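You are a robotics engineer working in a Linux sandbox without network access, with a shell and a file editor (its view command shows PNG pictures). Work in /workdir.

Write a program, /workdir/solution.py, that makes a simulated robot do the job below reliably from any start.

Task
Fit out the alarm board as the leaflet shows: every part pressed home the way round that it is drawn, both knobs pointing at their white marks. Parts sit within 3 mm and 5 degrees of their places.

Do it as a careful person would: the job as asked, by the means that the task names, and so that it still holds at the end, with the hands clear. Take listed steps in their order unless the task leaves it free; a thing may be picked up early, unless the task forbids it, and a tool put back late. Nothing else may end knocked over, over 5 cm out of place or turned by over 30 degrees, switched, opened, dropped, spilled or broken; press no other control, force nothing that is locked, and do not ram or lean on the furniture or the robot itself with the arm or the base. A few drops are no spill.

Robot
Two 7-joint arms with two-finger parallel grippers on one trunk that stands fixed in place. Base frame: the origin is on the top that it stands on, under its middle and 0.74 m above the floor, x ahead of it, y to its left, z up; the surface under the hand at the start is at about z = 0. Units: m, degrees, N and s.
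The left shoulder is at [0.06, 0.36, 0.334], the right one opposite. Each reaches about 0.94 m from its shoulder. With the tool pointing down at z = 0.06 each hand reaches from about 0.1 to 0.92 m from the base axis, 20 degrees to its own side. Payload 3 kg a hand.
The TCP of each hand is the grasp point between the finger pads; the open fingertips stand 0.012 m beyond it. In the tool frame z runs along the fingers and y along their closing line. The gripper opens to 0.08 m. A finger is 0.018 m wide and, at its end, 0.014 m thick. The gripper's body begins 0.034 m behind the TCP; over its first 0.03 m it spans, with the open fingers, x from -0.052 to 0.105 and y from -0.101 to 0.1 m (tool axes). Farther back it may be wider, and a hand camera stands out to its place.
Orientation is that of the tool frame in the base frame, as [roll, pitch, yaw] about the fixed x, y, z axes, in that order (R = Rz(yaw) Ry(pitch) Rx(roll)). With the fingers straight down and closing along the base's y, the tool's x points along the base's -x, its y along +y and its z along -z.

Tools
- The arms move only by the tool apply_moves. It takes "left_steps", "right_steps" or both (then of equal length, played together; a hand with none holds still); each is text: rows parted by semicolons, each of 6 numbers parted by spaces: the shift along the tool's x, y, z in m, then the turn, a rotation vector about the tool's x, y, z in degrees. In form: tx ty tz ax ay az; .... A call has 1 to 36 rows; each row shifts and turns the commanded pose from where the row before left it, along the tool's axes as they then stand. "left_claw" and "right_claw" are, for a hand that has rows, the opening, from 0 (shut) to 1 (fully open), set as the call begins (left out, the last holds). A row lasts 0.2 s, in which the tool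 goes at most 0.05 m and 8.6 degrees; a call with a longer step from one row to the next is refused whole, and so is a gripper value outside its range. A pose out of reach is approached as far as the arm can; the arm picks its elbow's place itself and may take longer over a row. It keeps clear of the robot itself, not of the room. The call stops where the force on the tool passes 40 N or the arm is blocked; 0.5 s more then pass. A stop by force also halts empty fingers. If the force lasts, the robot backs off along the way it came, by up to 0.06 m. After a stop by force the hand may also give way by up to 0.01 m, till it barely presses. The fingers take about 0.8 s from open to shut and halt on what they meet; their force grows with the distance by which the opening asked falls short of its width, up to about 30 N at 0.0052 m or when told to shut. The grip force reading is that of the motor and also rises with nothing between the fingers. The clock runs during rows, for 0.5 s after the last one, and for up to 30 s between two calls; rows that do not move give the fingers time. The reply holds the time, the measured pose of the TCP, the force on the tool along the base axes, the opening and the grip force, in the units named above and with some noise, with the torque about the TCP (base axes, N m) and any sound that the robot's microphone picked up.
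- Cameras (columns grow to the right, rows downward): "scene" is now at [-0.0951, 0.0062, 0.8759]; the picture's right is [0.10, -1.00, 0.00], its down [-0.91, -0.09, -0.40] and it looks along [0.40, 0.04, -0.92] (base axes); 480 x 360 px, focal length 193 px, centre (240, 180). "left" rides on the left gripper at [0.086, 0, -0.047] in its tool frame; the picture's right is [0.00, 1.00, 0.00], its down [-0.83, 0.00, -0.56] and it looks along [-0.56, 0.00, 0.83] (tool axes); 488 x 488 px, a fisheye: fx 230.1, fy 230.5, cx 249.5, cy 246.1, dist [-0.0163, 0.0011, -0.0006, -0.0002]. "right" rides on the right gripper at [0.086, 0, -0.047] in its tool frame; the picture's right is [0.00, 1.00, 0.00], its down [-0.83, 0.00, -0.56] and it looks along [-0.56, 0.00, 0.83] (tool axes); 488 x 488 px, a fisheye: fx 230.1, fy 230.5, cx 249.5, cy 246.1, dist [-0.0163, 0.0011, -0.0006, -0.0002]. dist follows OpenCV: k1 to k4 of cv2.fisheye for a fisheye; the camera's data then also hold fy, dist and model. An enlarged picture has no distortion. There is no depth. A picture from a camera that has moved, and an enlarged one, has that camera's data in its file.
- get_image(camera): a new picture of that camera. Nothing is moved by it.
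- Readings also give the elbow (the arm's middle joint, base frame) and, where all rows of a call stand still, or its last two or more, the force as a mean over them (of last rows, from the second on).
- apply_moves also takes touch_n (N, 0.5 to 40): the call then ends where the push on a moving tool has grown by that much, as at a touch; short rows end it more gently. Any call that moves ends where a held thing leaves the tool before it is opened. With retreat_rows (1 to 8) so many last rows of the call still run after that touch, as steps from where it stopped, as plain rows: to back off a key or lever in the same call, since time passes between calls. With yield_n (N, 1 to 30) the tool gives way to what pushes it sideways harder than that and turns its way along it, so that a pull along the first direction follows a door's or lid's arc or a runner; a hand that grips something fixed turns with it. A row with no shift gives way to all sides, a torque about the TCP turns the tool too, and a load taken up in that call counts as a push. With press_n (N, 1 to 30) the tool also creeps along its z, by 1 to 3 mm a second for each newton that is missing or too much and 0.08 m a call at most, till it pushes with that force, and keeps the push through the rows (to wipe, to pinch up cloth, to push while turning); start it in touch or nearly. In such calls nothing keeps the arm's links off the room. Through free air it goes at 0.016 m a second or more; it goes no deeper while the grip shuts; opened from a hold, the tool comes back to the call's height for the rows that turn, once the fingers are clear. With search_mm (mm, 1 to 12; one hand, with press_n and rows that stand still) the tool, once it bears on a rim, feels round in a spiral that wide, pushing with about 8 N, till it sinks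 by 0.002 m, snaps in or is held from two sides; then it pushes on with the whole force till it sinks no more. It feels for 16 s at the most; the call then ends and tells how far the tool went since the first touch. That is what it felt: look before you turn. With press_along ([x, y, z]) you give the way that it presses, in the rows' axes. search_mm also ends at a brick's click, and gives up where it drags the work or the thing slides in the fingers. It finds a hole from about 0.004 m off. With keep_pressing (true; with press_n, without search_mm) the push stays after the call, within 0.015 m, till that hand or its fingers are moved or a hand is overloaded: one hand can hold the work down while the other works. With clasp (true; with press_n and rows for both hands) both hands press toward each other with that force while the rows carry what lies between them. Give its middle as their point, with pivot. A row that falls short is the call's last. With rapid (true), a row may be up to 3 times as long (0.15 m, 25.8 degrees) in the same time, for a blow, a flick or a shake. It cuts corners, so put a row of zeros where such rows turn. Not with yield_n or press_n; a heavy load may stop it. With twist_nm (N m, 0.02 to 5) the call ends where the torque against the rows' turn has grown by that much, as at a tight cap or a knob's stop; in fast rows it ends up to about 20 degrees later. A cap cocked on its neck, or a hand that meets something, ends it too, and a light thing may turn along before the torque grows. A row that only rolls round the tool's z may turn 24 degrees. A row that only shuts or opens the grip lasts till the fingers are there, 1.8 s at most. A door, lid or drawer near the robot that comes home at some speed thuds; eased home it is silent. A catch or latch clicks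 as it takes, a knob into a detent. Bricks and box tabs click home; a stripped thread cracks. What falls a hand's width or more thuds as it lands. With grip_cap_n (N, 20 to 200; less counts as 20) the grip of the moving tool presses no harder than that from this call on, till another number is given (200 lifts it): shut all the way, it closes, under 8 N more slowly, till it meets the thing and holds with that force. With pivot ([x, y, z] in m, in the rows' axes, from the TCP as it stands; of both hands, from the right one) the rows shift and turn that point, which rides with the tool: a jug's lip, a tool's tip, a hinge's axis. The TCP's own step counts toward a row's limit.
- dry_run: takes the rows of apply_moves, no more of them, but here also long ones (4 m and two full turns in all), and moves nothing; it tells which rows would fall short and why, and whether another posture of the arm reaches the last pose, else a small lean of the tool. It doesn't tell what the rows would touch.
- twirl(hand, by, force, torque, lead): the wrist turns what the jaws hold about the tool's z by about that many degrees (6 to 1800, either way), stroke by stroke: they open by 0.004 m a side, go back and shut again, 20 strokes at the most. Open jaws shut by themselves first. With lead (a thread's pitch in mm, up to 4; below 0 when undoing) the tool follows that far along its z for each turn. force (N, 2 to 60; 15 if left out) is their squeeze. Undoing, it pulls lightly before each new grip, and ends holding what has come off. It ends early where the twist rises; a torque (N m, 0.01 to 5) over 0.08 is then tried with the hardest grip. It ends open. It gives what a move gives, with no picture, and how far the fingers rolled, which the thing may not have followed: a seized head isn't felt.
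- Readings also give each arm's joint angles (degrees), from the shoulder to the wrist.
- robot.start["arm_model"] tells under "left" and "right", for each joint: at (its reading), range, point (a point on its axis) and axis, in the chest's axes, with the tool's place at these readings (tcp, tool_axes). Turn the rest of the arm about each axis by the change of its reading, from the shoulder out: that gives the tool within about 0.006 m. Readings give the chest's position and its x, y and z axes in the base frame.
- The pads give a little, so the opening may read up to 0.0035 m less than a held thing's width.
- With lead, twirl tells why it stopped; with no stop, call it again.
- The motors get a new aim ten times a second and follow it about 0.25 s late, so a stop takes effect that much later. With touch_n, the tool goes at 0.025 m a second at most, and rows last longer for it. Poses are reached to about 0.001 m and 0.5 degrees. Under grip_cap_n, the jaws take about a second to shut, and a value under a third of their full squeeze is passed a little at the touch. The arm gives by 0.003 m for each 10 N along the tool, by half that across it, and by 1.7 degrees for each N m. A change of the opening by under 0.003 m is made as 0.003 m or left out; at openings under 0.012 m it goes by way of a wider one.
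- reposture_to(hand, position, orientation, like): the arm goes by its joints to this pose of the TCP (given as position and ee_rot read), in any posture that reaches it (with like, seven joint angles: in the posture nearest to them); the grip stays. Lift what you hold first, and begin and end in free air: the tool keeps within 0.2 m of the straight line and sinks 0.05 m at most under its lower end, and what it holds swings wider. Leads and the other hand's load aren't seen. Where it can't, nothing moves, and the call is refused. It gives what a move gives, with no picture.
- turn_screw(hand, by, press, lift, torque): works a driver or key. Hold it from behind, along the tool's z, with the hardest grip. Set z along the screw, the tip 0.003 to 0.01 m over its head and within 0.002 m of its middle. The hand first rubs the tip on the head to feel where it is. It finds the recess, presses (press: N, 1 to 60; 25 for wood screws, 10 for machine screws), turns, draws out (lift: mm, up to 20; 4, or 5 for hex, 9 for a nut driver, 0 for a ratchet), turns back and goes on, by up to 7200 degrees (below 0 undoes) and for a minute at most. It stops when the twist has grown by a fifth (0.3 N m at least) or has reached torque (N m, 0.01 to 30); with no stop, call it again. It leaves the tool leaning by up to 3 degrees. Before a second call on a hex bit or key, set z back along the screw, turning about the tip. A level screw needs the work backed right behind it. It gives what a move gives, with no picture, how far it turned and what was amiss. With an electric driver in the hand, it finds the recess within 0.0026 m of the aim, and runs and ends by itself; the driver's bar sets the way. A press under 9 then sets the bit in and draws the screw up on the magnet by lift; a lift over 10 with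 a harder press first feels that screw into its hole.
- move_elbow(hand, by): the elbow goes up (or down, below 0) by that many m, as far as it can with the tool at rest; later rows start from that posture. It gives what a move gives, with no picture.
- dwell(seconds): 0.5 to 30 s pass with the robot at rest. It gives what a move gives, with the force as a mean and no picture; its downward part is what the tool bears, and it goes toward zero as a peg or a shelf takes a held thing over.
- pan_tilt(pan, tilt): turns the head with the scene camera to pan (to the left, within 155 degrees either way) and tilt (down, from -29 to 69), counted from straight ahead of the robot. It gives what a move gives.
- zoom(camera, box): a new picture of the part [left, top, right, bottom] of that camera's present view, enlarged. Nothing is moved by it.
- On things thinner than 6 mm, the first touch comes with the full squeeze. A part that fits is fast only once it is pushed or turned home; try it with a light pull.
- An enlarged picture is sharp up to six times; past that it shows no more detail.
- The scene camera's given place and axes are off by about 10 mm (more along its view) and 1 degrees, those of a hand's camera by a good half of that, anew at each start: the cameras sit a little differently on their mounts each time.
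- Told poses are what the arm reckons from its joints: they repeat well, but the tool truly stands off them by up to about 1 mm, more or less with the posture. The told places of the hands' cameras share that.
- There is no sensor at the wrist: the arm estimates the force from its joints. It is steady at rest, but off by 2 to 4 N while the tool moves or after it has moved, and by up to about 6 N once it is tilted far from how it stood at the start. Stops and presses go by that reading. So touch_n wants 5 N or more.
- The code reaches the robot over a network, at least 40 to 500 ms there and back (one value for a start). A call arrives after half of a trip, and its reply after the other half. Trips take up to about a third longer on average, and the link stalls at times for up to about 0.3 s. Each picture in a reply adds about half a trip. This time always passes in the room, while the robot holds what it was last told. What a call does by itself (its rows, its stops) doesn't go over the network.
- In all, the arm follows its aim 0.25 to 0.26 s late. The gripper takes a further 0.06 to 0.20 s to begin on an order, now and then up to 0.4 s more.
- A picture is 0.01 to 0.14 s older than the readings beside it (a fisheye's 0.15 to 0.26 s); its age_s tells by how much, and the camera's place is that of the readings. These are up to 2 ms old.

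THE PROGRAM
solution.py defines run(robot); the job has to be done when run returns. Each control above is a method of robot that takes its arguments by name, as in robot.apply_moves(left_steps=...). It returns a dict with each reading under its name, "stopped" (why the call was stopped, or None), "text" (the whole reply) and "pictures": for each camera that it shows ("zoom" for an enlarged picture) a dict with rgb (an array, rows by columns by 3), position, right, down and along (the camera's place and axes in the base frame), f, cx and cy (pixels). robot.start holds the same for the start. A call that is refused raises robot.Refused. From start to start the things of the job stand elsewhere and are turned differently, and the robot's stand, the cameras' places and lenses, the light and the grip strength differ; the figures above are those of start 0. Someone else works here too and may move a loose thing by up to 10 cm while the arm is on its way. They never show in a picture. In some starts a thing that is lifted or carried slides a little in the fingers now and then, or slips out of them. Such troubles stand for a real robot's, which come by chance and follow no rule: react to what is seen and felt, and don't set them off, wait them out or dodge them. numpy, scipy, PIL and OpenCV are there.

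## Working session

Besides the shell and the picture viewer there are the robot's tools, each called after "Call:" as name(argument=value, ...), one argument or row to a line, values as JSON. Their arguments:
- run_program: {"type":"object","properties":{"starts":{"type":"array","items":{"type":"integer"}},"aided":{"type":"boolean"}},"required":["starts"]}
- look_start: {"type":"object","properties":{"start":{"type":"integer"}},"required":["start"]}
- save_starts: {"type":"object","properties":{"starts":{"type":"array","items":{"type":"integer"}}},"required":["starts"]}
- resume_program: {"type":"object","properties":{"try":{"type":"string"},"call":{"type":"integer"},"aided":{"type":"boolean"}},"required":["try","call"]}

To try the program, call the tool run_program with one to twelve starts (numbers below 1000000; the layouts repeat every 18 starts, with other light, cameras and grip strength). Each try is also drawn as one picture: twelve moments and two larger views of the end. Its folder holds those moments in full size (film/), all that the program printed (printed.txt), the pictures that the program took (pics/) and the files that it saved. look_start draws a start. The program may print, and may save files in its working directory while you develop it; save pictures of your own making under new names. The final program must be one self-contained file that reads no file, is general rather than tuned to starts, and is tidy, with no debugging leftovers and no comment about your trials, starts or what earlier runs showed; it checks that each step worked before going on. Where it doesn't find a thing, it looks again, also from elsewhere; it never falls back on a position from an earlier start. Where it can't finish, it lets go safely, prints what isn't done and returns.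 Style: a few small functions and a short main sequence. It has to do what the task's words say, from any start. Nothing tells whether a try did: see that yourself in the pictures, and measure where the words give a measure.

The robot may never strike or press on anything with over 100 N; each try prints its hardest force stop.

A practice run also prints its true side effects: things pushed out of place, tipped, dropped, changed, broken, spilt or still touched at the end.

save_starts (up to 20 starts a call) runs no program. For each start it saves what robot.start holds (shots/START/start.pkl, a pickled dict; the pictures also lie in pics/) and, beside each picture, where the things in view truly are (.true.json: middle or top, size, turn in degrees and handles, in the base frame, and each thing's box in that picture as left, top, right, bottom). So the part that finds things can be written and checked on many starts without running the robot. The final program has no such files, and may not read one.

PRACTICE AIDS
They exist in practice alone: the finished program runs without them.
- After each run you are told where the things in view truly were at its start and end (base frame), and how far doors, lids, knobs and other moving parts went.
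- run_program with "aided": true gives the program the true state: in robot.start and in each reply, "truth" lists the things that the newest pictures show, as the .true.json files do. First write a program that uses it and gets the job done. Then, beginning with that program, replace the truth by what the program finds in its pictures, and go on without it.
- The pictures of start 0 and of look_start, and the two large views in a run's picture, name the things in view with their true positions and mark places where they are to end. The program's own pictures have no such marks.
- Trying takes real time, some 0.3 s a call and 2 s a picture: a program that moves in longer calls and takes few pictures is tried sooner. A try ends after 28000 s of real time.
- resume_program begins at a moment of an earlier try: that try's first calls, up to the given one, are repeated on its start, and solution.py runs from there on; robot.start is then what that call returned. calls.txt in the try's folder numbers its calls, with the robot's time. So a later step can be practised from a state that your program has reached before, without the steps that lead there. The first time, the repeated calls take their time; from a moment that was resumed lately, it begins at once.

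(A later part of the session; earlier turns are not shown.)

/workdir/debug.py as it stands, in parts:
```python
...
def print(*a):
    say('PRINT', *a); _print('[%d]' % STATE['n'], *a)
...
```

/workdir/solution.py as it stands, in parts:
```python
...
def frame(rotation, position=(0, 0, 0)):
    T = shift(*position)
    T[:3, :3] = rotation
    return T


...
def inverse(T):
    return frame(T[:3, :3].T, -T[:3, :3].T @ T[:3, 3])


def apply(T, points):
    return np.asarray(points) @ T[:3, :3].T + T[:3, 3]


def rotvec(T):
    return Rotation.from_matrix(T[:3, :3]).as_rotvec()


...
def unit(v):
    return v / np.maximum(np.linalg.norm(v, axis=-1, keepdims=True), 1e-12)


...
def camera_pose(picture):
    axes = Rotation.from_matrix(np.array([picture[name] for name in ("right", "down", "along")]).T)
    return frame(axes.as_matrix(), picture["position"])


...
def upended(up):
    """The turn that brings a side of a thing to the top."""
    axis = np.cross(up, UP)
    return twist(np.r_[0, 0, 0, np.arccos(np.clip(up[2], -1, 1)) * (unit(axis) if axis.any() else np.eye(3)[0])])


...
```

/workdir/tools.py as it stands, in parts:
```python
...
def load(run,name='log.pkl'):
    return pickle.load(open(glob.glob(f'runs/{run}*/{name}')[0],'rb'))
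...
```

```bash
cd /workdir && awk -F'[][ ]' '$2>1120' runs/013_start0/trace.txt | grep -v -E "find_parts|overview|refit \('|Trying again|arrive off \[ ?-?[01]\.[0-9 ] +-?[01]\.[0-9 ] +-?[01]\." | awk '{k=$3" "$4; if (k==p && $3=="=====") next; p=k; print}' | cut -c1-180 | head -190
```

```text
[1134 0] ===== relay
[1146 0] settle ('relay', [92, 92, 92, 45, 35, 32, 92, 32], [280.7,  29. ,  27.3]), 'up', [-0.0, 0.0, 1.0], 'yaw 13.2') 1s
[1146 0] choose_grasp ('left', 'q', [ 50.,   5.,   6., 156.,  -1.,  19., -20.]), 'tip', [-0. , -0. , 13.3]), 'in-part 0', 'world 0', 'w 22.0') 3s
[1153 1895]    apply_moves {'touch_n': 9} z 39.8 F [-1.6, 0.8, 0.0]  
[1154 1896] take_hold ([97], 'width 21.1') 3s
[1155 1897]    apply_moves {} z 94.7 F [0.3, 0.4, -0.4] pop 
[1157 0] check_hold ([90, 90, 88], '[-0.4 -0.4 -0.2][-0.3  0.7 -0. ]', 'w 21.1') 0s
[1157 0] choose_seat ([ 51.,   5.,   5., 157.,   0.,  17., -21.]), 0) 0s
[1160 0] check_hold ([91, 91, 91], '[ 0.2 -0.4  0.4][-0.1 -0.  -0.2]', 'w 21.1') 0s
[1165 0] check_hold ([95, 95, 94], '[-0.4  0.3 -0.2][ 0.1 -0.2  0.3]', 'w 21.1') 0s
[1169 1911]    apply_moves {'touch_n': 6} z 46.7 F [-0.9, 0.8, 2.1]  
[1170 1913]    apply_moves {'press_n': 25} z 39.9 F [-5.9, 5.9, 23.6] snap 
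[1172 1917]    arrive off [ 0.4 -0.3  8.7][ 0.  -0.1  0. ] [ 46.   7.   9. 156.  -2.  16. -19.]
[1172 1917] insert TROUBLE the left hand did not get through
[1186 0] ===== relay
[1198 0] settle ('relay', [92, 92, 92, 45, 37, 45, 92, 45], [281.6,  29.8,  27.2]), 'up', [0.0, 0.01, 1.0], 'yaw -166.4') 1s
[1198 0] choose_grasp ('left', 'q', [ 51.,   5.,   5., 157.,  -1.,  17., -20.]), 'tip', [ 0. ,  0. , 13.3]), 'in-part 0', 'world 1', 'w 22.0') 3s
[1206 1979]    apply_moves {'touch_n': 9} z 40.0 F [-1.4, 0.1, -0.8]  
[1207 1980] take_hold ([96], 'width 21.1') 3s
[1208 1982]    apply_moves {} z 95.2 F [-1.5, 0.3, -0.1] pop 
[1210 0] check_hold ([92, 92, 80], '[-0.1 -0.7  0. ][-0.1  1.1 -0.1]', 'w 21.1') 0s
[1210 0] choose_seat ([ 50.,   5.,   6., 157.,   0.,  17., -21.]), 1) 0s
[1213 0] check_hold ([92, 92, 81], '[-0.1  0.1  0.3][0.  0.3 0.1]', 'w 21.1') 0s
[1218 0] check_hold ([95, 95, 93], '[-0.3  0.1 -0.2][ 0.1 -0.3  0.1]', 'w 21.1') 0s
[1222 1995]    apply_moves {'touch_n': 6} z 46.9 F [-2.2, 0.8, 2.0]  
[1223 1998]    apply_moves {'press_n': 25} z 40.3 F [-5.4, 6.4, 23.7] snap 
[1225 2001]    arrive off [0.3 0.6 8.6][0. 0. 0.] [ 48.   7.   7. 157.  -2.  15. -19.]
[1225 2001] insert TROUBLE the left hand did not get through
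[1239 0] ===== relay
[1251 0] settle ('relay', [92, 92, 92, 47, 45, 45, 92, 45], [283.7,  31.2,  27.4]), 'up', [-0.0, -0.01, 1.0], 'yaw 13.8') 1s
[1251 0] choose_grasp ('left', 'q', [ 49.,   5.,   7., 157.,  -1.,  17., -20.]), 'tip', [-0., -0., 12.]), 'in-part 0', 'world 1', 'w 22.0') 3s
[1259 2063]    apply_moves {'touch_n': 9} z 39.1 F [-0.8, 0.6, 0.0]  
[1260 2064] take_hold ([95], 'width 21.4') 3s
[1261 2066]    apply_moves {} z 93.0 F [-1.0, 0.1, -0.6] pop 
[1263 0] check_hold ([92, 92, 91], '[ 0.2 -0.6 -0.4][0.3 0.8 0.2]', 'w 21.4') 0s
[1263 0] choose_seat ([ 51.,   5.,   5., 157.,  -2.,  17., -19.]), 0) 0s
[1266 0] check_hold ([91, 91, 90], '[ 0.2  0.1 -0.1][ 0.  -0.1  0.1]', 'w 21.4') 0s
[1271 0] check_hold ([89, 88, 91], '[ 0.1 -0.1  0.2][-0.  -0.5  0.1]', 'w 21.4') 0s
[1275 2080]    apply_moves {'touch_n': 6} z 45.1 F [-1.7, 1.1, 2.4]  
[1276 2082]    apply_moves {'press_n': 25} z 38.6 F [-6.3, 7.0, 25.2] snap 
[1278 2085]    arrive off [ 0.7 -1.   9.7][-0.1  0.   0. ] [ 46.   8.   8. 156.  -5.  16. -17.]
[1278 2085] insert TROUBLE the left hand did not get through
[1292 0] ===== relay
[1304 0] settle ('relay', [92, 92, 92, 36, 39, 46, 92, 45], [289.1,  33.8,  27.5]), 'up', [0.0, 0.01, 1.0], 'yaw -165.2') 1s
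[1304 0] choose_grasp ('left', 'q', [ 46.,   6.,   8., 157.,  -2.,  18., -19.]), 'tip', [ 0.,  0., 12.]), 'in-part 0', 'world 0', 'w 22.0') 3s
[1312 2147]    apply_moves {'touch_n': 9} z 39.3 F [-1.7, -0.2, 0.4]  
[1313 2148] take_hold ([96], 'width 21.3') 3s
[1314 2150]    apply_moves {} z 94.4 F [-2.8, -0.5, -0.7] pop 
[1316 0] check_hold ([93, 92, 80], '[-0.3 -0.6  0.2][-0.3  1.1 -0.4]', 'w 21.1') 0s
[1316 0] choose_seat ([ 49.,   5.,   6., 157.,   0.,  17., -22.]), 1) 0s
[1319 0] check_hold ([92, 92, 82], '[-0.  -0.  -0.3][ 0.  -0.2  0.1]', 'w 21.1') 0s
[1324 0] check_hold ([90, 91, 91], '[ 0.2 -0.1  0.5][ 0.  -0.4  0.2]', 'w 21.1') 0s
[1328 2163]    apply_moves {'touch_n': 6} z 47.1 F [-2.2, 0.5, -0.6]  
[1329 2165]    apply_moves {'press_n': 25} z 44.7 F [-6.7, 6.7, 22.6]  
[1330 2169]    apply_moves {'press_n': 25, 'search_mm': 3} z 39.2 F [-2.1, 1.3, -0.1] snap 
[1332 2172] insert True 1s
[1334 0] is_home ('relay', np.True_, [91], [0.3, 0.5, 0.6, 0.1])) 0s
[1334 0] ===== siren
[1344 0] settle ('siren', [71, 43, 71, 38, 40, 71, 71, 71], [ 323.9, -199.1,   16.7]), 'up', [-0.0, -0.0, 1.0], 'yaw 4.5') 1s
[1344 0] choose_grasp ('left', 'q', [ 60.,  33.,   5., 112.,  -4.,  35.,  27.]), 'tip', [ 0., -0., 11.]), 'in-part 0', 'world 0', 'w 23.0') 7s
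[1352 2210]    apply_moves {'touch_n': 9} z 27.9 F [-2.0, -0.4, 1.0]  
[1353 2211] take_hold ([66], 'width 22.3') 7s
[1356 0] check_hold ([66, 66, 67, 79, 78, 58, 67, 57, 62], '[ 0.3 -0.3 -0.9][ 0.4  0.6 40.2]', 'w 22.3') 0s
[1356 0] choose_seat ([ 45.,   8.,   4., 153.,  -4.,  19.,  62.]), 0) 0s
[1360 0] check_hold ([97, 97, 87, 79, 71, 97, 97, 97, 79], '[0.1 0.7 0.2][0.  0.4 0. ]', 'w 22.3') 0s
[1365 0] check_hold ([98, 98, 96, 98, 97, 98, 98, 98, 96], '[-0.2 -0.2 -0. ][-0.1 -0.5  0. ]', 'w 22.3') 0s
[1369 2228]    apply_moves {'touch_n': 6} z 43.2 F [-1.8, -0.3, 1.4]  
[1370 2231]    apply_moves {'press_n': 25} z 37.1 F [-8.9, 3.9, 22.9] snap 
[1372 2234]    arrive off [-0.4  0.2  7.9][ 0.  -0.   0.5] [ 43.  10.   5. 153.  -4.  18.  62.]
[1372 2234] insert TROUBLE the left hand did not get through
[1386 0] ===== siren
[1439 0] settle TROUBLE it is not where it was
[1453 0] ===== siren
[1504 0] settle TROUBLE it is not where it was
[1518 0] ===== siren
[1569 0] settle TROUBLE it is not where it was
[1583 0] ===== siren
[1634 0] settle TROUBLE it is not where it was
[1648 0] ===== siren
[1699 0] settle TROUBLE it is not where it was
[1714 0] ===== siren
[1765 0] settle TROUBLE it is not where it was
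[1779 0] ===== siren
[1830 0] settle TROUBLE it is not where it was
[1844 0] ===== display
[1854 0] settle ('display', [83, 83, 78, 22, 2, 78, 2], [397.2, 256.1,  14.6]), 'up', [-0.0, -0.01, 1.0], 'yaw -89.7') 3s
[1854 0] choose_grasp ('right', 'q', [ 56.,  45.,   6.,  89.,  -6.,  46., -26.]), 'tip', [-0.,  0., 11.]), 'in-part 0', 'world 0', 'w 24.9') 2s
[1867 3151]    apply_moves {'touch_n': 9} z 29.3 F [-0.4, 0.0, 0.8]  
[1868 3152] take_hold ([82], 'width 23.9') 3s
[1871 0] check_hold ([79, 79, 77], '[-0.7  1.1  0. ][0.2 0.1 0.2]', 'w 23.9') 0s
[1871 0] choose_seat ([  60.,   11.,   11.,  148.,   -6.,   21., -119.]), 0) 0s
[1875 0] check_hold ([90, 91, 75], '[-0.4 -1.9 -0. ][-0.2 -0.2 -0.2]', 'w 23.9') 0s
[1880 0] check_hold ([94, 94, 94], '[-0.   0.2 -0.2][ 0.2 -0.4  0.5]', 'w 23.9') 0s
[1884 3171]    apply_moves {'touch_n': 6} z 44.5 F [-1.2, -0.9, 2.2]  
[1885 3173]    apply_moves {'press_n': 25} z 43.3 F [-5.0, -8.7, 24.2]  
[1886 3177]    apply_moves {'press_n': 25, 'search_mm': 3} z 38.3 F [-0.8, -1.7, 0.7] snap 
[1888 3180] insert True 1s
[1890 0] is_home ('display', np.True_, [88], [0.1, 0.3, 0.8, 0.2])) 0s
[1890 0] ===== smoke sensor
[1900 0] settle ('smoke sensor', [67, 67, 67, 17, 13, 44, 29, 40], [ 391.1, -209.7,   16.9]), 'up', [0.0, 0.01, 1.0], 'yaw -82.5') 2s
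[1900 0] choose_grasp ('right', 'q', [ 28.,   4.,  -3., 162.,  -0.,  13.,  78.]), 'tip', [-5. ,  0. , 10.3]), 'in-part 0', 'world 0', 'w 20.0') 2s
[1909 3218]    apply_moves {'touch_n': 9} z 27.5 F [-1.9, -0.2, 1.5]  
[1910 3219] take_hold ([82], 'width 18.6') 3s
[1913 0] check_hold ([80, 80, 79], '[ 0.2  0.1 -0.1][0.5 1.  0.3]', 'w 18.6') 0s
[1913 0] choose_seat ([ 54.,  19.,   6., 135.,  -4.,  25.,  18.]), 0) 0s
[1917 0] check_hold ([81, 82, 79], '[-0.4  1.1 -0.4][0.2 0.6 0.6]', 'w 18.6') 0s
[1922 0] check_hold ([79, 79, 78], '[-0.2 -0.1  0. ][ 0.3 -0.3 -0. ]', 'w 18.6') 0s
[1926 3237]    apply_moves {'touch_n': 6} z 38.2 F [-0.6, -1.6, 3.0]  
[1927 3239]    apply_moves {'press_n': 25} z 37.0 F [-4.8, -11.6, 25.9] snap 
[1929 3242]    arrive off [0.1 0.  8.8][-0.3 -0.4 -0.5] [ 53.  20.   7. 135.  -4.  23.  17.]
[1929 3242] insert TROUBLE the right hand did not get through
[1943 0] ===== smoke sensor
[1953 0] settle ('smoke sensor', [83, 83, 83, 48, 16, 50, 37, 51], [319. ,  91.6,  27.3]), 'up', [-0.0, 0.01, 1.0], 'yaw 14.8') 2s
[1953 0] choose_grasp ('left', 'q', [ 42.,   3.,   5., 161.,  -1.,  17.,  47.]), 'tip', [-5. , -0. , 10.3]), 'in-part 0', 'world 0', 'w 20.0') 2s
[1962 3304]    apply_moves {'touch_n': 9} z 38.6 F [-2.3, -0.9, -1.2]  
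[1963 3305] take_hold ([86], 'width 18.5') 3s
[1964 3306]    apply_moves {} z 93.3 F [-2.2, -0.8, -1.6] pop 
[1966 0] check_hold ([87, 87, 87], '[0.4 0.2 0.8][-0.3 -4.1 -0.5]', 'w 18.5') 0s
[1966 0] choose_seat ([ 42.,   3.,   4., 160.,   8.,  20.,  38.]), 0) 0s
[1969 0] check_hold ([89, 89, 90], '[-0.1  0.2  0.3][ 0.1 -0.2  0.1]', 'w 18.5') 0s
[1974 0] check_hold ([81, 81, 80], '[ 0.2 -0.1  0.1][-0.3 -0.3 -0.1]', 'w 18.5') 0s
[1978 3320]    apply_moves {'touch_n': 6} z 44.5 F [-1.0, 0.0, -0.2]  
[1979 3322]    apply_moves {'press_n': 25} z 44.2 F [-8.8, 4.4, 25.9]  
[1980 3325]    apply_moves {'press_n': 25, 'search_mm': 3} z 38.2 F [-1.7, -1.0, 0.8] snap 
[1982 3328] insert True 1s
[1984 0] is_home ('smoke sensor', np.True_, [79], [ 0.2,  0.4,  0.4, -0.1])) 0s
[1984 0] ===== motion sensor
[1994 0] settle ('motion sensor', [72, 72, 39, 41, 41, 42, 31, 41], [ 405.6, -138.6,   19.4]), 'up', [0.01, -0.01, 1.0], 'yaw 168.1') 2s
[1994 0] choose_grasp ('left', 'q', [  49.,   32.,    6.,  113.,   -6.,   36., -103.]), 'tip', [-4. ,  0. , 14.8]), 'in-part 0', 'world 1', 'w 21.0') 1s
[2000 3356]    apply_moves {'touch_n': 9} z 31.6 F [-0.9, -0.9, -0.7]  
[2001 3357] take_hold ([78], 'width 20.2') 1s
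[2004 0] check_hold ([89, 89, 73], '[-0.8 -0.6 -0. ][-0.4  1.  -0.2]', 'w 20.2') 0s
[2004 0] choose_seat ([ 54.,  -1.,  -1., 166.,  -4.,  15., 102.]), 0) 0s
[2009 0] check_hold ([82, 82, 43], '[0.5 0.9 0.3][ 0.3 -0.5  0.2]', 'w 20.2') 0s
[2014 0] check_hold ([86, 87, 87], '[-0.2  0.2  0.1][-0.6  0.8 -0.1]', 'w 20.2') 0s
[2018 3379]    apply_moves {'touch_n': 6} z 47.2 F [-0.9, -2.0, 0.2]  
[2019 3381]    apply_moves {'press_n': 25} z 41.0 F [-4.8, 6.8, 24.3] snap 
[2021 3385]    arrive off [0.4 0.1 7.4][ 0.4 -0.3  0.5] [ 54.   1.  -1. 165.  -6.  14. 103.]
[2021 3385] insert TROUBLE the left hand did not get through
[2035 0] ===== motion sensor
[2047 0] settle ('motion sensor', [49, 88, 52, 51, 57, 52, 16, 57], [271.1,  81.4,  28.9]), 'up', [0.01, 0.01, 1.0], 'yaw 15.5') 2s
[2047 0] choose_grasp ('right', 'q', [ 58.,  15.,   6., 141.,  -5.,  24.,   8.]), 'tip', [-4. ,  0. , 14.8]), 'in-part 0', 'world 1', 'w 21.0') 3s
[2055 3444]    apply_moves {'touch_n': 9} z 41.6 F [0.2, 0.9, 1.3]  
[2056 3445] take_hold ([88], 'width 20.4') 4s
[2057 3446]    apply_moves {} z 96.7 F [-0.8, 1.6, -0.8] pop 
[2059 0] check_hold ([79, 80, 27], '[0.1 0.9 0.1][ 0.1 -2.  -0.1]', 'w 20.4') 0s
[2059 0] choose_seat ([ 57.,  16.,   8., 139.,  -4.,  28.,   7.]), 0) 0s
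[2062 0] check_hold ([79, 80, 75], '[-0.   0.1  0.1][-0.1 -0.3  0. ]', 'w 20.4') 0s
[2067 0] check_hold ([80, 82, 76], '[-0.3 -0.1  0. ][-0.2 -0.3 -0. ]', 'w 20.4') 0s
[2071 3460]    apply_moves {'touch_n': 6} z 47.4 F [0.6, 0.9, 0.1]  
[2072 3462]    apply_moves {'press_n': 25} z 41.4 F [-3.0, -7.1, 25.6] snap 
[2074 3465]    arrive off [0.5 0.5 8.4][0. 0. 0.] [ 56.  17.   8. 138.  -5.  28.   7.]
[2074 3465] insert TROUBLE the right hand did not get through
[2088 0] ===== motion sensor
[2100 0] settle ('motion sensor', [50, 88, 52, 50, 55, 52, 16, 56], [269.2,  82.9,  29. ]), 'up', [0.01, 0.01, 1.0], 'yaw 16.7') 2s
[2100 0] choose_grasp ('right', 'q', [ 58.,  15.,   7., 140.,  -5.,  24.,  -8.]), 'tip', [-4. ,  0. , 14.8]), 'in-part 0', 'world 1', 'w 21.0') 4s
[2108 3525]    apply_moves {'touch_n': 9} z 41.6 F [-0.6, -0.9, 0.3]  
[2109 3526] take_hold ([86], 'width 20.2') 4s
[2110 3528]    apply_moves {} z 97.1 F [1.7, 0.5, -0.4] pop 
[2112 0] check_hold ([77, 78, 63], '[1.2 1.1 0.7][-0.1 -3.1  0. ]', 'w 20.2') 0s
[2112 0] choose_seat ([ 58.,  16.,   7., 137.,  -5.,  30.,  -7.]), 0) 0s
[2115 0] check_hold ([82, 82, 72], '[-0.1 -0.5  0. ][-0.1 -0.6 -0. ]', 'w 20.2') 0s
[2120 0] check_hold ([81, 80, 73], '[0.1 0.7 0.3][ 0.2 -0.1 -0. ]', 'w 20.2') 0s
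[2124 3541]    apply_moves {'touch_n': 6} z 48.0 F [2.1, -0.2, 2.5]  
[2125 3544]    apply_moves {'press_n': 25} z 47.6 F [-3.8, -8.8, 26.2]  
[2126 3546]    apply_moves {'press_n': 25, 'search_mm': 3} z 41.7 F [-0.1, 1.1, 3.9] snap 
[2128 3549] insert True 1s
[2130 0] is_home ('motion sensor', np.True_, [79], [ 0.2,  0.1,  1.1, -0.4])) 0s
[2130 0] ===== terminal block
[2140 0] settle ('terminal block', [86, 87, 89, 37, 49, 52, 87, 40], [419.3, -80.3,   8.2]), 'up', [1.0, 0.0, -0.0], 'yaw -29.7') 2s
[2140 0] choose_grasp ('right', 'q', [ 37.,  16.,   0., 145., -18.,  19., -83.]), 'tip', [-4. ,  0. , 16.4]), 'in-part 96', 'world 6', 'w 22.0') 0s
[2146 3575]    apply_moves {'touch_n': 9} z 15.5 F [-0.5, 2.3, 2.1]  
[2147 3576] take_hold ([96], 'width 21.4') 1s
[2150 0] check_hold ([97, 97, 97], '[-0.5 -0.  -1. ][0.2 0.5 0. ]', 'w 21.4') 0s
[2150 0] choose_seat None 0s
[2150 0] choose_rest ([ 40.,  14.,   3., 148., -13.,  22., -40.]), [370.3, -63.7,  15. ]), 'slant 5', 'up 90') 0s
[2153 0] check_hold ([91, 91, 91], '[0.5 0.7 0.1][-0.   0.   0.2]', 'w 21.4') 0s
[2155 3588]    apply_moves {'touch_n': 5} z 15.1 F [0.3, -0.3, 3.9]  
[2157 3591] ===== terminal block
[2166 0] settle ('terminal block', [88, 88, 85, 41, 44, 48, 85, 50], [369.2, -59.7,   7.9]), 'up', [1.0, -0.0, -0.0], 'yaw -107.4') 2s
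[2166 0] choose_grasp ('right', 'q', [-27.,  32.,  51., 156., -35.,  -3., -44.]), 'tip', [-1.8,  0. , 15.1]), 'in-part 64', 'world 26', 'w 22.0') 0s
[2173 3617]    apply_moves {'touch_n': 9} z 16.7 F [0.9, 1.1, -0.7]  
[2174 3618] take_hold ([93], 'width 21.3') 1s
[2177 0] check_hold ([93, 94, 92], '[-0.1  0.8  0.3][ 0.3 -0.3  0.1]', 'w 21.3') 0s
[2177 0] choose_seat None 0s
[2177 0] choose_rest ([ 59.,  19.,   0., 142., -32.,  72., -12.]), [ 290. , -152.1,   27.2]), 'slant 56', 'up 8') 1s
[2181 0] check_hold ([91, 90, 89], '[-0.8 -0.2 -0.7][-0.1  1.2 -0.1]', 'w 21.3') 0s
[2183 3633]    apply_moves {'touch_n': 5} z 27.1 F [0.4, 0.1, 2.5]  
[2185 3636] ===== terminal block
[2200 0] settle ('terminal block', [73, 22, 19, 15, 19, 18, 59, 18], [ 289.2, -157.6,   17.3]), 'up', [-0.01, -0.0, 1.0], 'yaw 96.1') 2s
```

```bash
cd /workdir && awk -F'[][ ]' '$2>=2200' runs/013_start0/trace.txt | grep -v -E "no free spot" | cut -c1-200 | head -70; python3 - <<E
import pickle
d=pickle.load(open('runs/013_start0/log.pkl','rb'))
print(list(d['truth'])); print(d['truth']['al knob1'] if 'al knob1' in d['truth'] else list(d['truth'].values())[0])
E
```

```text
[2200 0] refit ('tray', [81], '[ 348.2 -229.1   -0.4][  0.   -0.3 -89.6]') 0s
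[2200 0] settle ('terminal block', [73, 22, 19, 15, 19, 18, 59, 18], [ 289.2, -157.6,   17.3]), 'up', [-0.01, -0.0, 1.0], 'yaw 96.1') 2s
[2200 0] choose_grasp ('left', 'q', [ 63.,  26.,   3., 124.,  -3.,  30.,  74.]), 'tip', [-0., -0., 12.]), 'in-part 0', 'world 0', 'w 16.0') 1s
[2208 3676]    arrive off [ 0.5 -0.5  0.2][ 0.1  0.2 -0.2] [ 63.  30.   3. 123.  -2.  27.  74.]
[2209 3678]    apply_moves {'touch_n': 9} z 29.1 F [-1.3, -0.5, -0.1]  
[2209 3678]    arrive off [-0.7  0.3 -0. ][0.1 0.2 0.3] [ 63.  34.   3. 122.  -3.  24.  73.]
[2210 3679] take_hold ([83], 'width 15.3') 2s
[2211 3681]    arrive off [ 1.   0.3 -0.5][0. 0. 0.] [ 63.  26.   3. 124.  -2.  30.  73.]
[2213 0] check_hold ([89, 89, 89], '[0.8 0.2 0.2][ 0.  -0.   0.2]', 'w 15.3') 0s
[2213 0] choose_seat ([ 43.,  12.,   6., 146.,  -3.,  22., -21.]), 0) 0s
[2217 0] check_hold ([92, 92, 92], '[-0.2 -0.8 -0.4][ 0.1  0.  -0.1]', 'w 15.3') 0s
[2219 0] refit ('board', [80], '[258.2  34.6  -0. ][ 0.1  0.1 16.8]') 0s
[2220 3691]    arrive off [ 0.5 -0.3  0.2][-0.1 -0.1  0.1] [ 42.  19.   6. 145.  -8.  16. -18.]
[2222 0] check_hold ([82, 82, 83], '[0.3 0.2 0.3][-0.  -0.   0.2]', 'w 15.3') 0s
[2224 0] refit ('board', [79], '[258.1  34.8  -0.2][-0.1 -0.  16.9]') 0s
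[2225 3695]    arrive off [-1.   0.6  0.5][-0.2  0.4  0.4] [ 42.  20.   6. 144.  -9.  16. -17.]
[2226 3697]    apply_moves {'touch_n': 6} z 44.5 F [-1.3, -0.9, 0.9]  
[2227 3700]    apply_moves {'press_n': 25} z 44.4 F [-7.3, 6.3, 25.0]  
[2228 3702]    apply_moves {'press_n': 25, 'search_mm': 3} z 39.2 F [-2.0, 0.2, 4.6] snap 
[2230 3705]    arrive off [-0.2 -0.2 -0.1][-0.3 -0.5  0.1] [ 40.  12.   8. 147.  -6.  20. -19.]
[2230 3705] insert True 1s
[2232 0] refit ('board', [79], '[257.7  35.6  -0.1][ 0.   0.  17.2]') 0s
[2232 0] is_home ('terminal block', np.True_, [92], [ 0.2,  0.1,  0.4, -0.1])) 0s
[2232 0] ===== knob
[2249 0] refit ('tray', [97], '[326.9 285.6  -1.1][  0.2  -0.1 -89.8]') 0s
[2249 0] settle ('knob', [72, 93, 69, 66, 74, 62, 67, 70], [209. , 234.2,  13.2]), 'up', [-0.02, -0.0, 1.0], 'yaw 104.9') 1s
[2249 0] settle ('knob', [92, 66, 75, 87, 46, 83, 79, 85], [243. , 283.5,  12.1]), 'up', [-0.01, -0.0, -1.0], 'yaw 82.4') 1s
[2249 0] choose_grasp ('right', 'q', [ 68.,  34.,   8., 112.,  -9.,  36., -98.]), 'tip', [0., 0., 4.]), 'in-part 0', 'world 1', 'w 20.0') 1s
[2256 3746]    arrive off [-0.2 -0.1  0.6][ 0.1 -0.1  0.2] [ 69.  36.   6. 112.  -8.  32. -98.]
[2257 3749]    apply_moves {'touch_n': 9} z 21.2 F [0.8, -0.3, 1.8]  
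[2258 3750] take_hold ([87], 'width 19.6') 1s
[2259 3751]    arrive off [0.6 0.5 0. ][0. 0. 0.] [  69.   33.    7.  113.   -7.   35. -100.]
[2261 0] check_hold ([92, 93, 92], '[ 0.6 -0.8 -1. ][-0.2 -1.5  0.3]', 'w 19.6') 0s
[2261 0] choose_seat ([ 59.,   1.,   8., 163.,  -3.,  17., -22.]), 0) 0s
[2265 0] check_hold ([84, 85, 42], '[0.7 1.4 0.2][-0.  -0.  -0.1]', 'w 19.6') 0s
[2267 0] refit ('board', [82], '[257.9  35.8   0.2][ 0.1 -0.1 17.2]') 0s
[2270 0] check_hold ([87, 88, 27], '[ 0.2 -0.2 -0.2][-0.2 -0.2 -0.1]', 'w 19.6') 0s
[2272 0] refit ('board', [82], '[257.9  35.8   0.1][ 0.  -0.1 17.1]') 0s
[2273 3765]    arrive off [-0.6 -0.5 -0.1][-0.2  0.4  0.2] [ 60.  12.   5. 160. -13.  10. -15.]
[2274 3766]    apply_moves {'touch_n': 6} z 46.3 F [-0.2, 1.3, 1.6]  
[2275 3769]    apply_moves {'press_n': 25} z 41.3 F [-2.3, -2.5, 24.0]  
[2276 3783]    apply_moves {'press_n': 25, 'search_mm': 3} z 34.5 F [0.3, 1.5, 2.7] snap 
[2278 3786] insert True 1s
[2280 0] refit ('board', [75], '[255.6  30.4  -0. ][ 0.1 -0.1 18.2]') 0s
[2280 0] is_home ('knob', np.False_, [75], [ 0.1,  0.2,  0.8, -4.1])) 0s
[2280 0] ===== knob
[2289 0] settle ('knob', [89, 47, 38, 40, 44, 63, 64, 63], [195.9, -37.5,  29.4]), 'up', [-0.0, 0.0, 1.0], 'yaw 12.4') 1s
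[2289 0] settle ('controller', [70, 69, 52, 31, 28, 26, 53, 26], [192. ,   7. ,  23.7]), 'up', [-0.01, -0.03, 1.0], 'yaw 17.6') 2s
[2289 0] choose_grasp ('right', 'q', [ 42.,   0.,  25., 165.,  -0.,  15.,  10.]), 'tip', [0., 0., 4.]), 'in-part 0', 'world 0', 'w 20.0') 6s
[2295 3818]    arrive off [-0.1  0.4  0.5][ 0.2 -0.3  0.1] [ 53.   6.  12. 164.  -8.  10.  16.]
[2296 3820]    apply_moves {'touch_n': 9} z 37.8 F [0.7, 0.4, 0.2]  
[2296 3820]    arrive off [ 0.8 -0.  -0.2][-0.3  0.   0.1] [ 56.  14.   7. 162. -14.   5.  20.]
[2297 3822] take_hold ([86], 'width 19.5') 6s
[2298 3823]    arrive off [-0.3  0.8 -0.1][-0.1  0.2  0. ] [ 49.   0.  19. 165.   2.  16.   8.]
[2300 0] check_hold ([27, 36, 81], '[-5.6  0.5  3.7][ 0.3 22.8 13.1]', 'w 19.3') 0s
[2300 0] choose_seat ([ -22.,   18.,   70.,  158., -128.,    9.,   95.]), 0) 0s
[2304 0] check_hold ([18, 66, 24], '[ 2.3 -0.2 -5.3][ 0.4 -0.1 -0.4]', 'w 19.0') 0s
[2306 0] refit ('board', [5], False) 0s
[2306 0] insert TROUBLE the board is not where it was
[2306 0] PRINT Trying again: the board is not where it was
[2306 0] PRINT Not done: memory chip, controller, siren, knob, knob, red key, yellow key, green key
['alarm board', 'memory chip', 'controller module', 'blue relay', 'round siren', 'display module', 'motion sensor', 'smoke sensor', 'green terminal block', 'pointer knob', 'alarm leaflet', 'grey parts tray', 'beige parts tray', 'red key top', 'yellow key top', 'green key top', 'yellow duster', 'orange t-shirt', 'blue patch lead', 'blue patch plug', 'red patch lead']
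{'name': 'alarm board', 'centre': [0.245, 0.026, 0.049], 'size': [0.212, 0.152, 0.031], 'yaw': 23.0, 'tilt': 18, 'foot_top_z': [-0.003, 0.101]}
```

```bash
cd /workdir && python3 - <<E
import pickle, numpy as np
from solution import *
d=pickle.load(open('runs/013_start0/log.pkl','rb'))
P=[e for e in d['log'] if e['kind']=='picture']
print(len(P), P[0]['pic'].keys())
for s in ('left','right'):
    rows=[]
    for e in P:
        if e['side']==s:
            rows.append(np.r_[e['call'], (inverse(e['tool'])@camera_pose(e['pic']))[:3,3]*1e3])
    rows=np.array(rows); print(s, rows[:,1:].mean(0).round(2).tolist(), rows[:,1:].std(0).round(2).tolist())
    print(rows[-14:].round(2).tolist())
E
```

```text
[0] 327 dict_keys(['position', 'right', 'down', 'along', 'f', 'cx', 'cy', 'age_s', 'truth', 'call'])
[0] left [85.91, -0.18, -47.21] [0.37, 0.4, 0.17]
[0] [[2004.0, 85.58, -0.47, -47.4], [2009.0, 85.9, 0.39, -47.31], [2011.0, 85.9, 0.39, -47.31], [2014.0, 86.17, 0.66, -47.51], [2016.0, 86.17, 0.66, -47.51], [2195.0, 86.11, -0.39, -47.4], [2200.0, 85.26, 0.17, -46.95], [2207.0, 86.46, 0.36, -47.4], [2213.0, 86.19, 0.32, -47.1], [2217.0, 86.01, -0.48, -47.45], [2219.0, 86.1, -0.45, -47.35], [2222.0, 86.46, -0.19, -47.15], [2224.0, 86.46, -0.19, -47.15], [2232.0, 86.23, -0.28, -47.47]]
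[0] right [85.5, 0.4, -46.96] [0.43, 0.64, 0.15]
[0] [[2249.0, 86.49, 0.09, -47.1], [2255.0, 84.81, -0.52, -47.18], [2261.0, 84.84, -0.76, -47.21], [2265.0, 85.42, 0.63, -47.03], [2267.0, 85.32, 0.62, -47.03], [2270.0, 85.32, 0.4, -47.08], [2272.0, 85.31, 0.4, -46.98], [2280.0, 85.36, 0.8, -46.78], [2284.0, 86.28, 0.77, -47.25], [2289.0, 84.87, -0.43, -46.8], [2294.0, 86.01, 0.8, -47.15], [2300.0, 86.09, 0.81, -47.05], [2304.0, 85.63, 1.04, -47.18], [2306.0, 85.67, 1.05, -47.09]]
```

```bash
cd /workdir && ls runs/013_start0/pics | sed 's/^[0-9]*_//' | sort | uniq -c; cat > /tmp/z.py <<E
import pickle, numpy as np, glob
from solution import *
import solution; print=solution._print
np.set_printoptions(precision=2)
for f in sorted(glob.glob('shots/*/start.pkl'))[:5]:
    s=pickle.load(open(f,'rb'))
    for side in ('left','right'):
        T=frame(Rotation.from_euler('xyz',s[side+'_ee_rot'],degrees=True).as_matrix(), s[side+'_position'])
        M=inverse(T)@camera_pose(s['pictures'][side]); print(f, side, M[:3,3]*1e3, np.degrees(rotvec(M)))
d=pickle.load(open('runs/013_start0/log.pkl','rb'))
P=[e for e in d['log'] if e['kind']=='picture']
s=d['start']
for side in ('left','right'):
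    T=frame(Rotation.from_euler('xyz',s[side+'_ee_rot'],degrees=True).as_matrix(), s[side+'_position'])
    L=s['pictures'][side]; M=inverse(T)@camera_pose(L); out=[]
    for e in P:
        if e['side']!=side: continue
        seen=apply(inverse(e['tool']@e['correction']@M), e['point']); half=int(np.clip(L['f']*np.arctan(e['radius']/np.linalg.norm(seen)),41,140))
        middle=L['f']*np.arccos(unit(seen)[2])*unit(seen[:2])+[L['cx'],L['cy']]
        c=np.clip(middle,half,488-half).astype(int)
        p=(c-[L['cx'],L['cy']])/[L['f'],L['fy']]; td=np.linalg.norm(p); t=td
        for _ in range(9): t=td/(1+sum(k*t**(2*i+2) for i,k in enumerate(L['dist'])))
        ray=np.r_[np.sin(t)*p/td,np.cos(t)]
        Z=inverse(e['tool']@M)@camera_pose(e['pic'])
        H1=inverse(upended(ray))
        r=unit(np.cross([0,1,0],ray)); H2=frame(np.array([r,np.cross(ray,r),ray]).T)
        dn=unit(np.cross(ray,[1,0,0])); H3=frame(np.array([np.cross(dn,ray),dn,ray]).T)
        out.append(np.r_[[np.degrees(rotvec(Z@inverse(H))) for H in (H1,H2,H3)]].ravel())
    out=np.array(out); print(side, out.mean(0), out.std(0))
E
python3 - < /tmp/z.py
```

```text
      1 left.json
      1 left.png
      1 right.json
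      1 right.png
      2 scene.json
      2 scene.png
    660 zoom.json
    660 zoom.png
shots/0/start.pkl left [ 86.4   0.1 -47.1] [-26.78 -26.71  87.06]
shots/0/start.pkl right [ 86.6   0.5 -46.9] [-26.83 -26.74  87.08]
shots/1/start.pkl left [ 85.6   0.6 -46.9] [-26.8 -26.8  87.1]
shots/1/start.pkl right [ 85.8   0.9 -47.1] [-26.82 -26.77  87.08]
shots/10/start.pkl left [ 86.42  -0.25 -47.35] [-26.72 -26.77  87.08]
shots/10/start.pkl right [ 87.1    0.05 -46.5 ] [-26.75 -26.82  87.07]
shots/11/start.pkl left [ 85.3  -0.2 -47.4] [-26.76 -26.74  86.96]
shots/11/start.pkl right [ 85.    -0.35 -46.8 ] [-26.75 -26.8   86.97]
shots/12/start.pkl left [ 85.3  -0.5 -47.4] [-26.79 -26.72  87.08]
shots/12/start.pkl right [ 85.18  -0.75 -47.15] [-26.79 -26.79  87.08]
left [ 4.23  0.19 -0.03  4.23  0.19 -0.02  4.23  0.18 -0.03] [13.04  0.3   0.04 13.04  0.31  0.07 13.04  0.3   0.06]
right [ 8.64 -1.04 -0.03  8.64 -1.06 -0.12  8.64 -1.01  0.06] [13.41  0.65  0.04 13.41  0.68  0.2  13.42  0.63  0.18]
```

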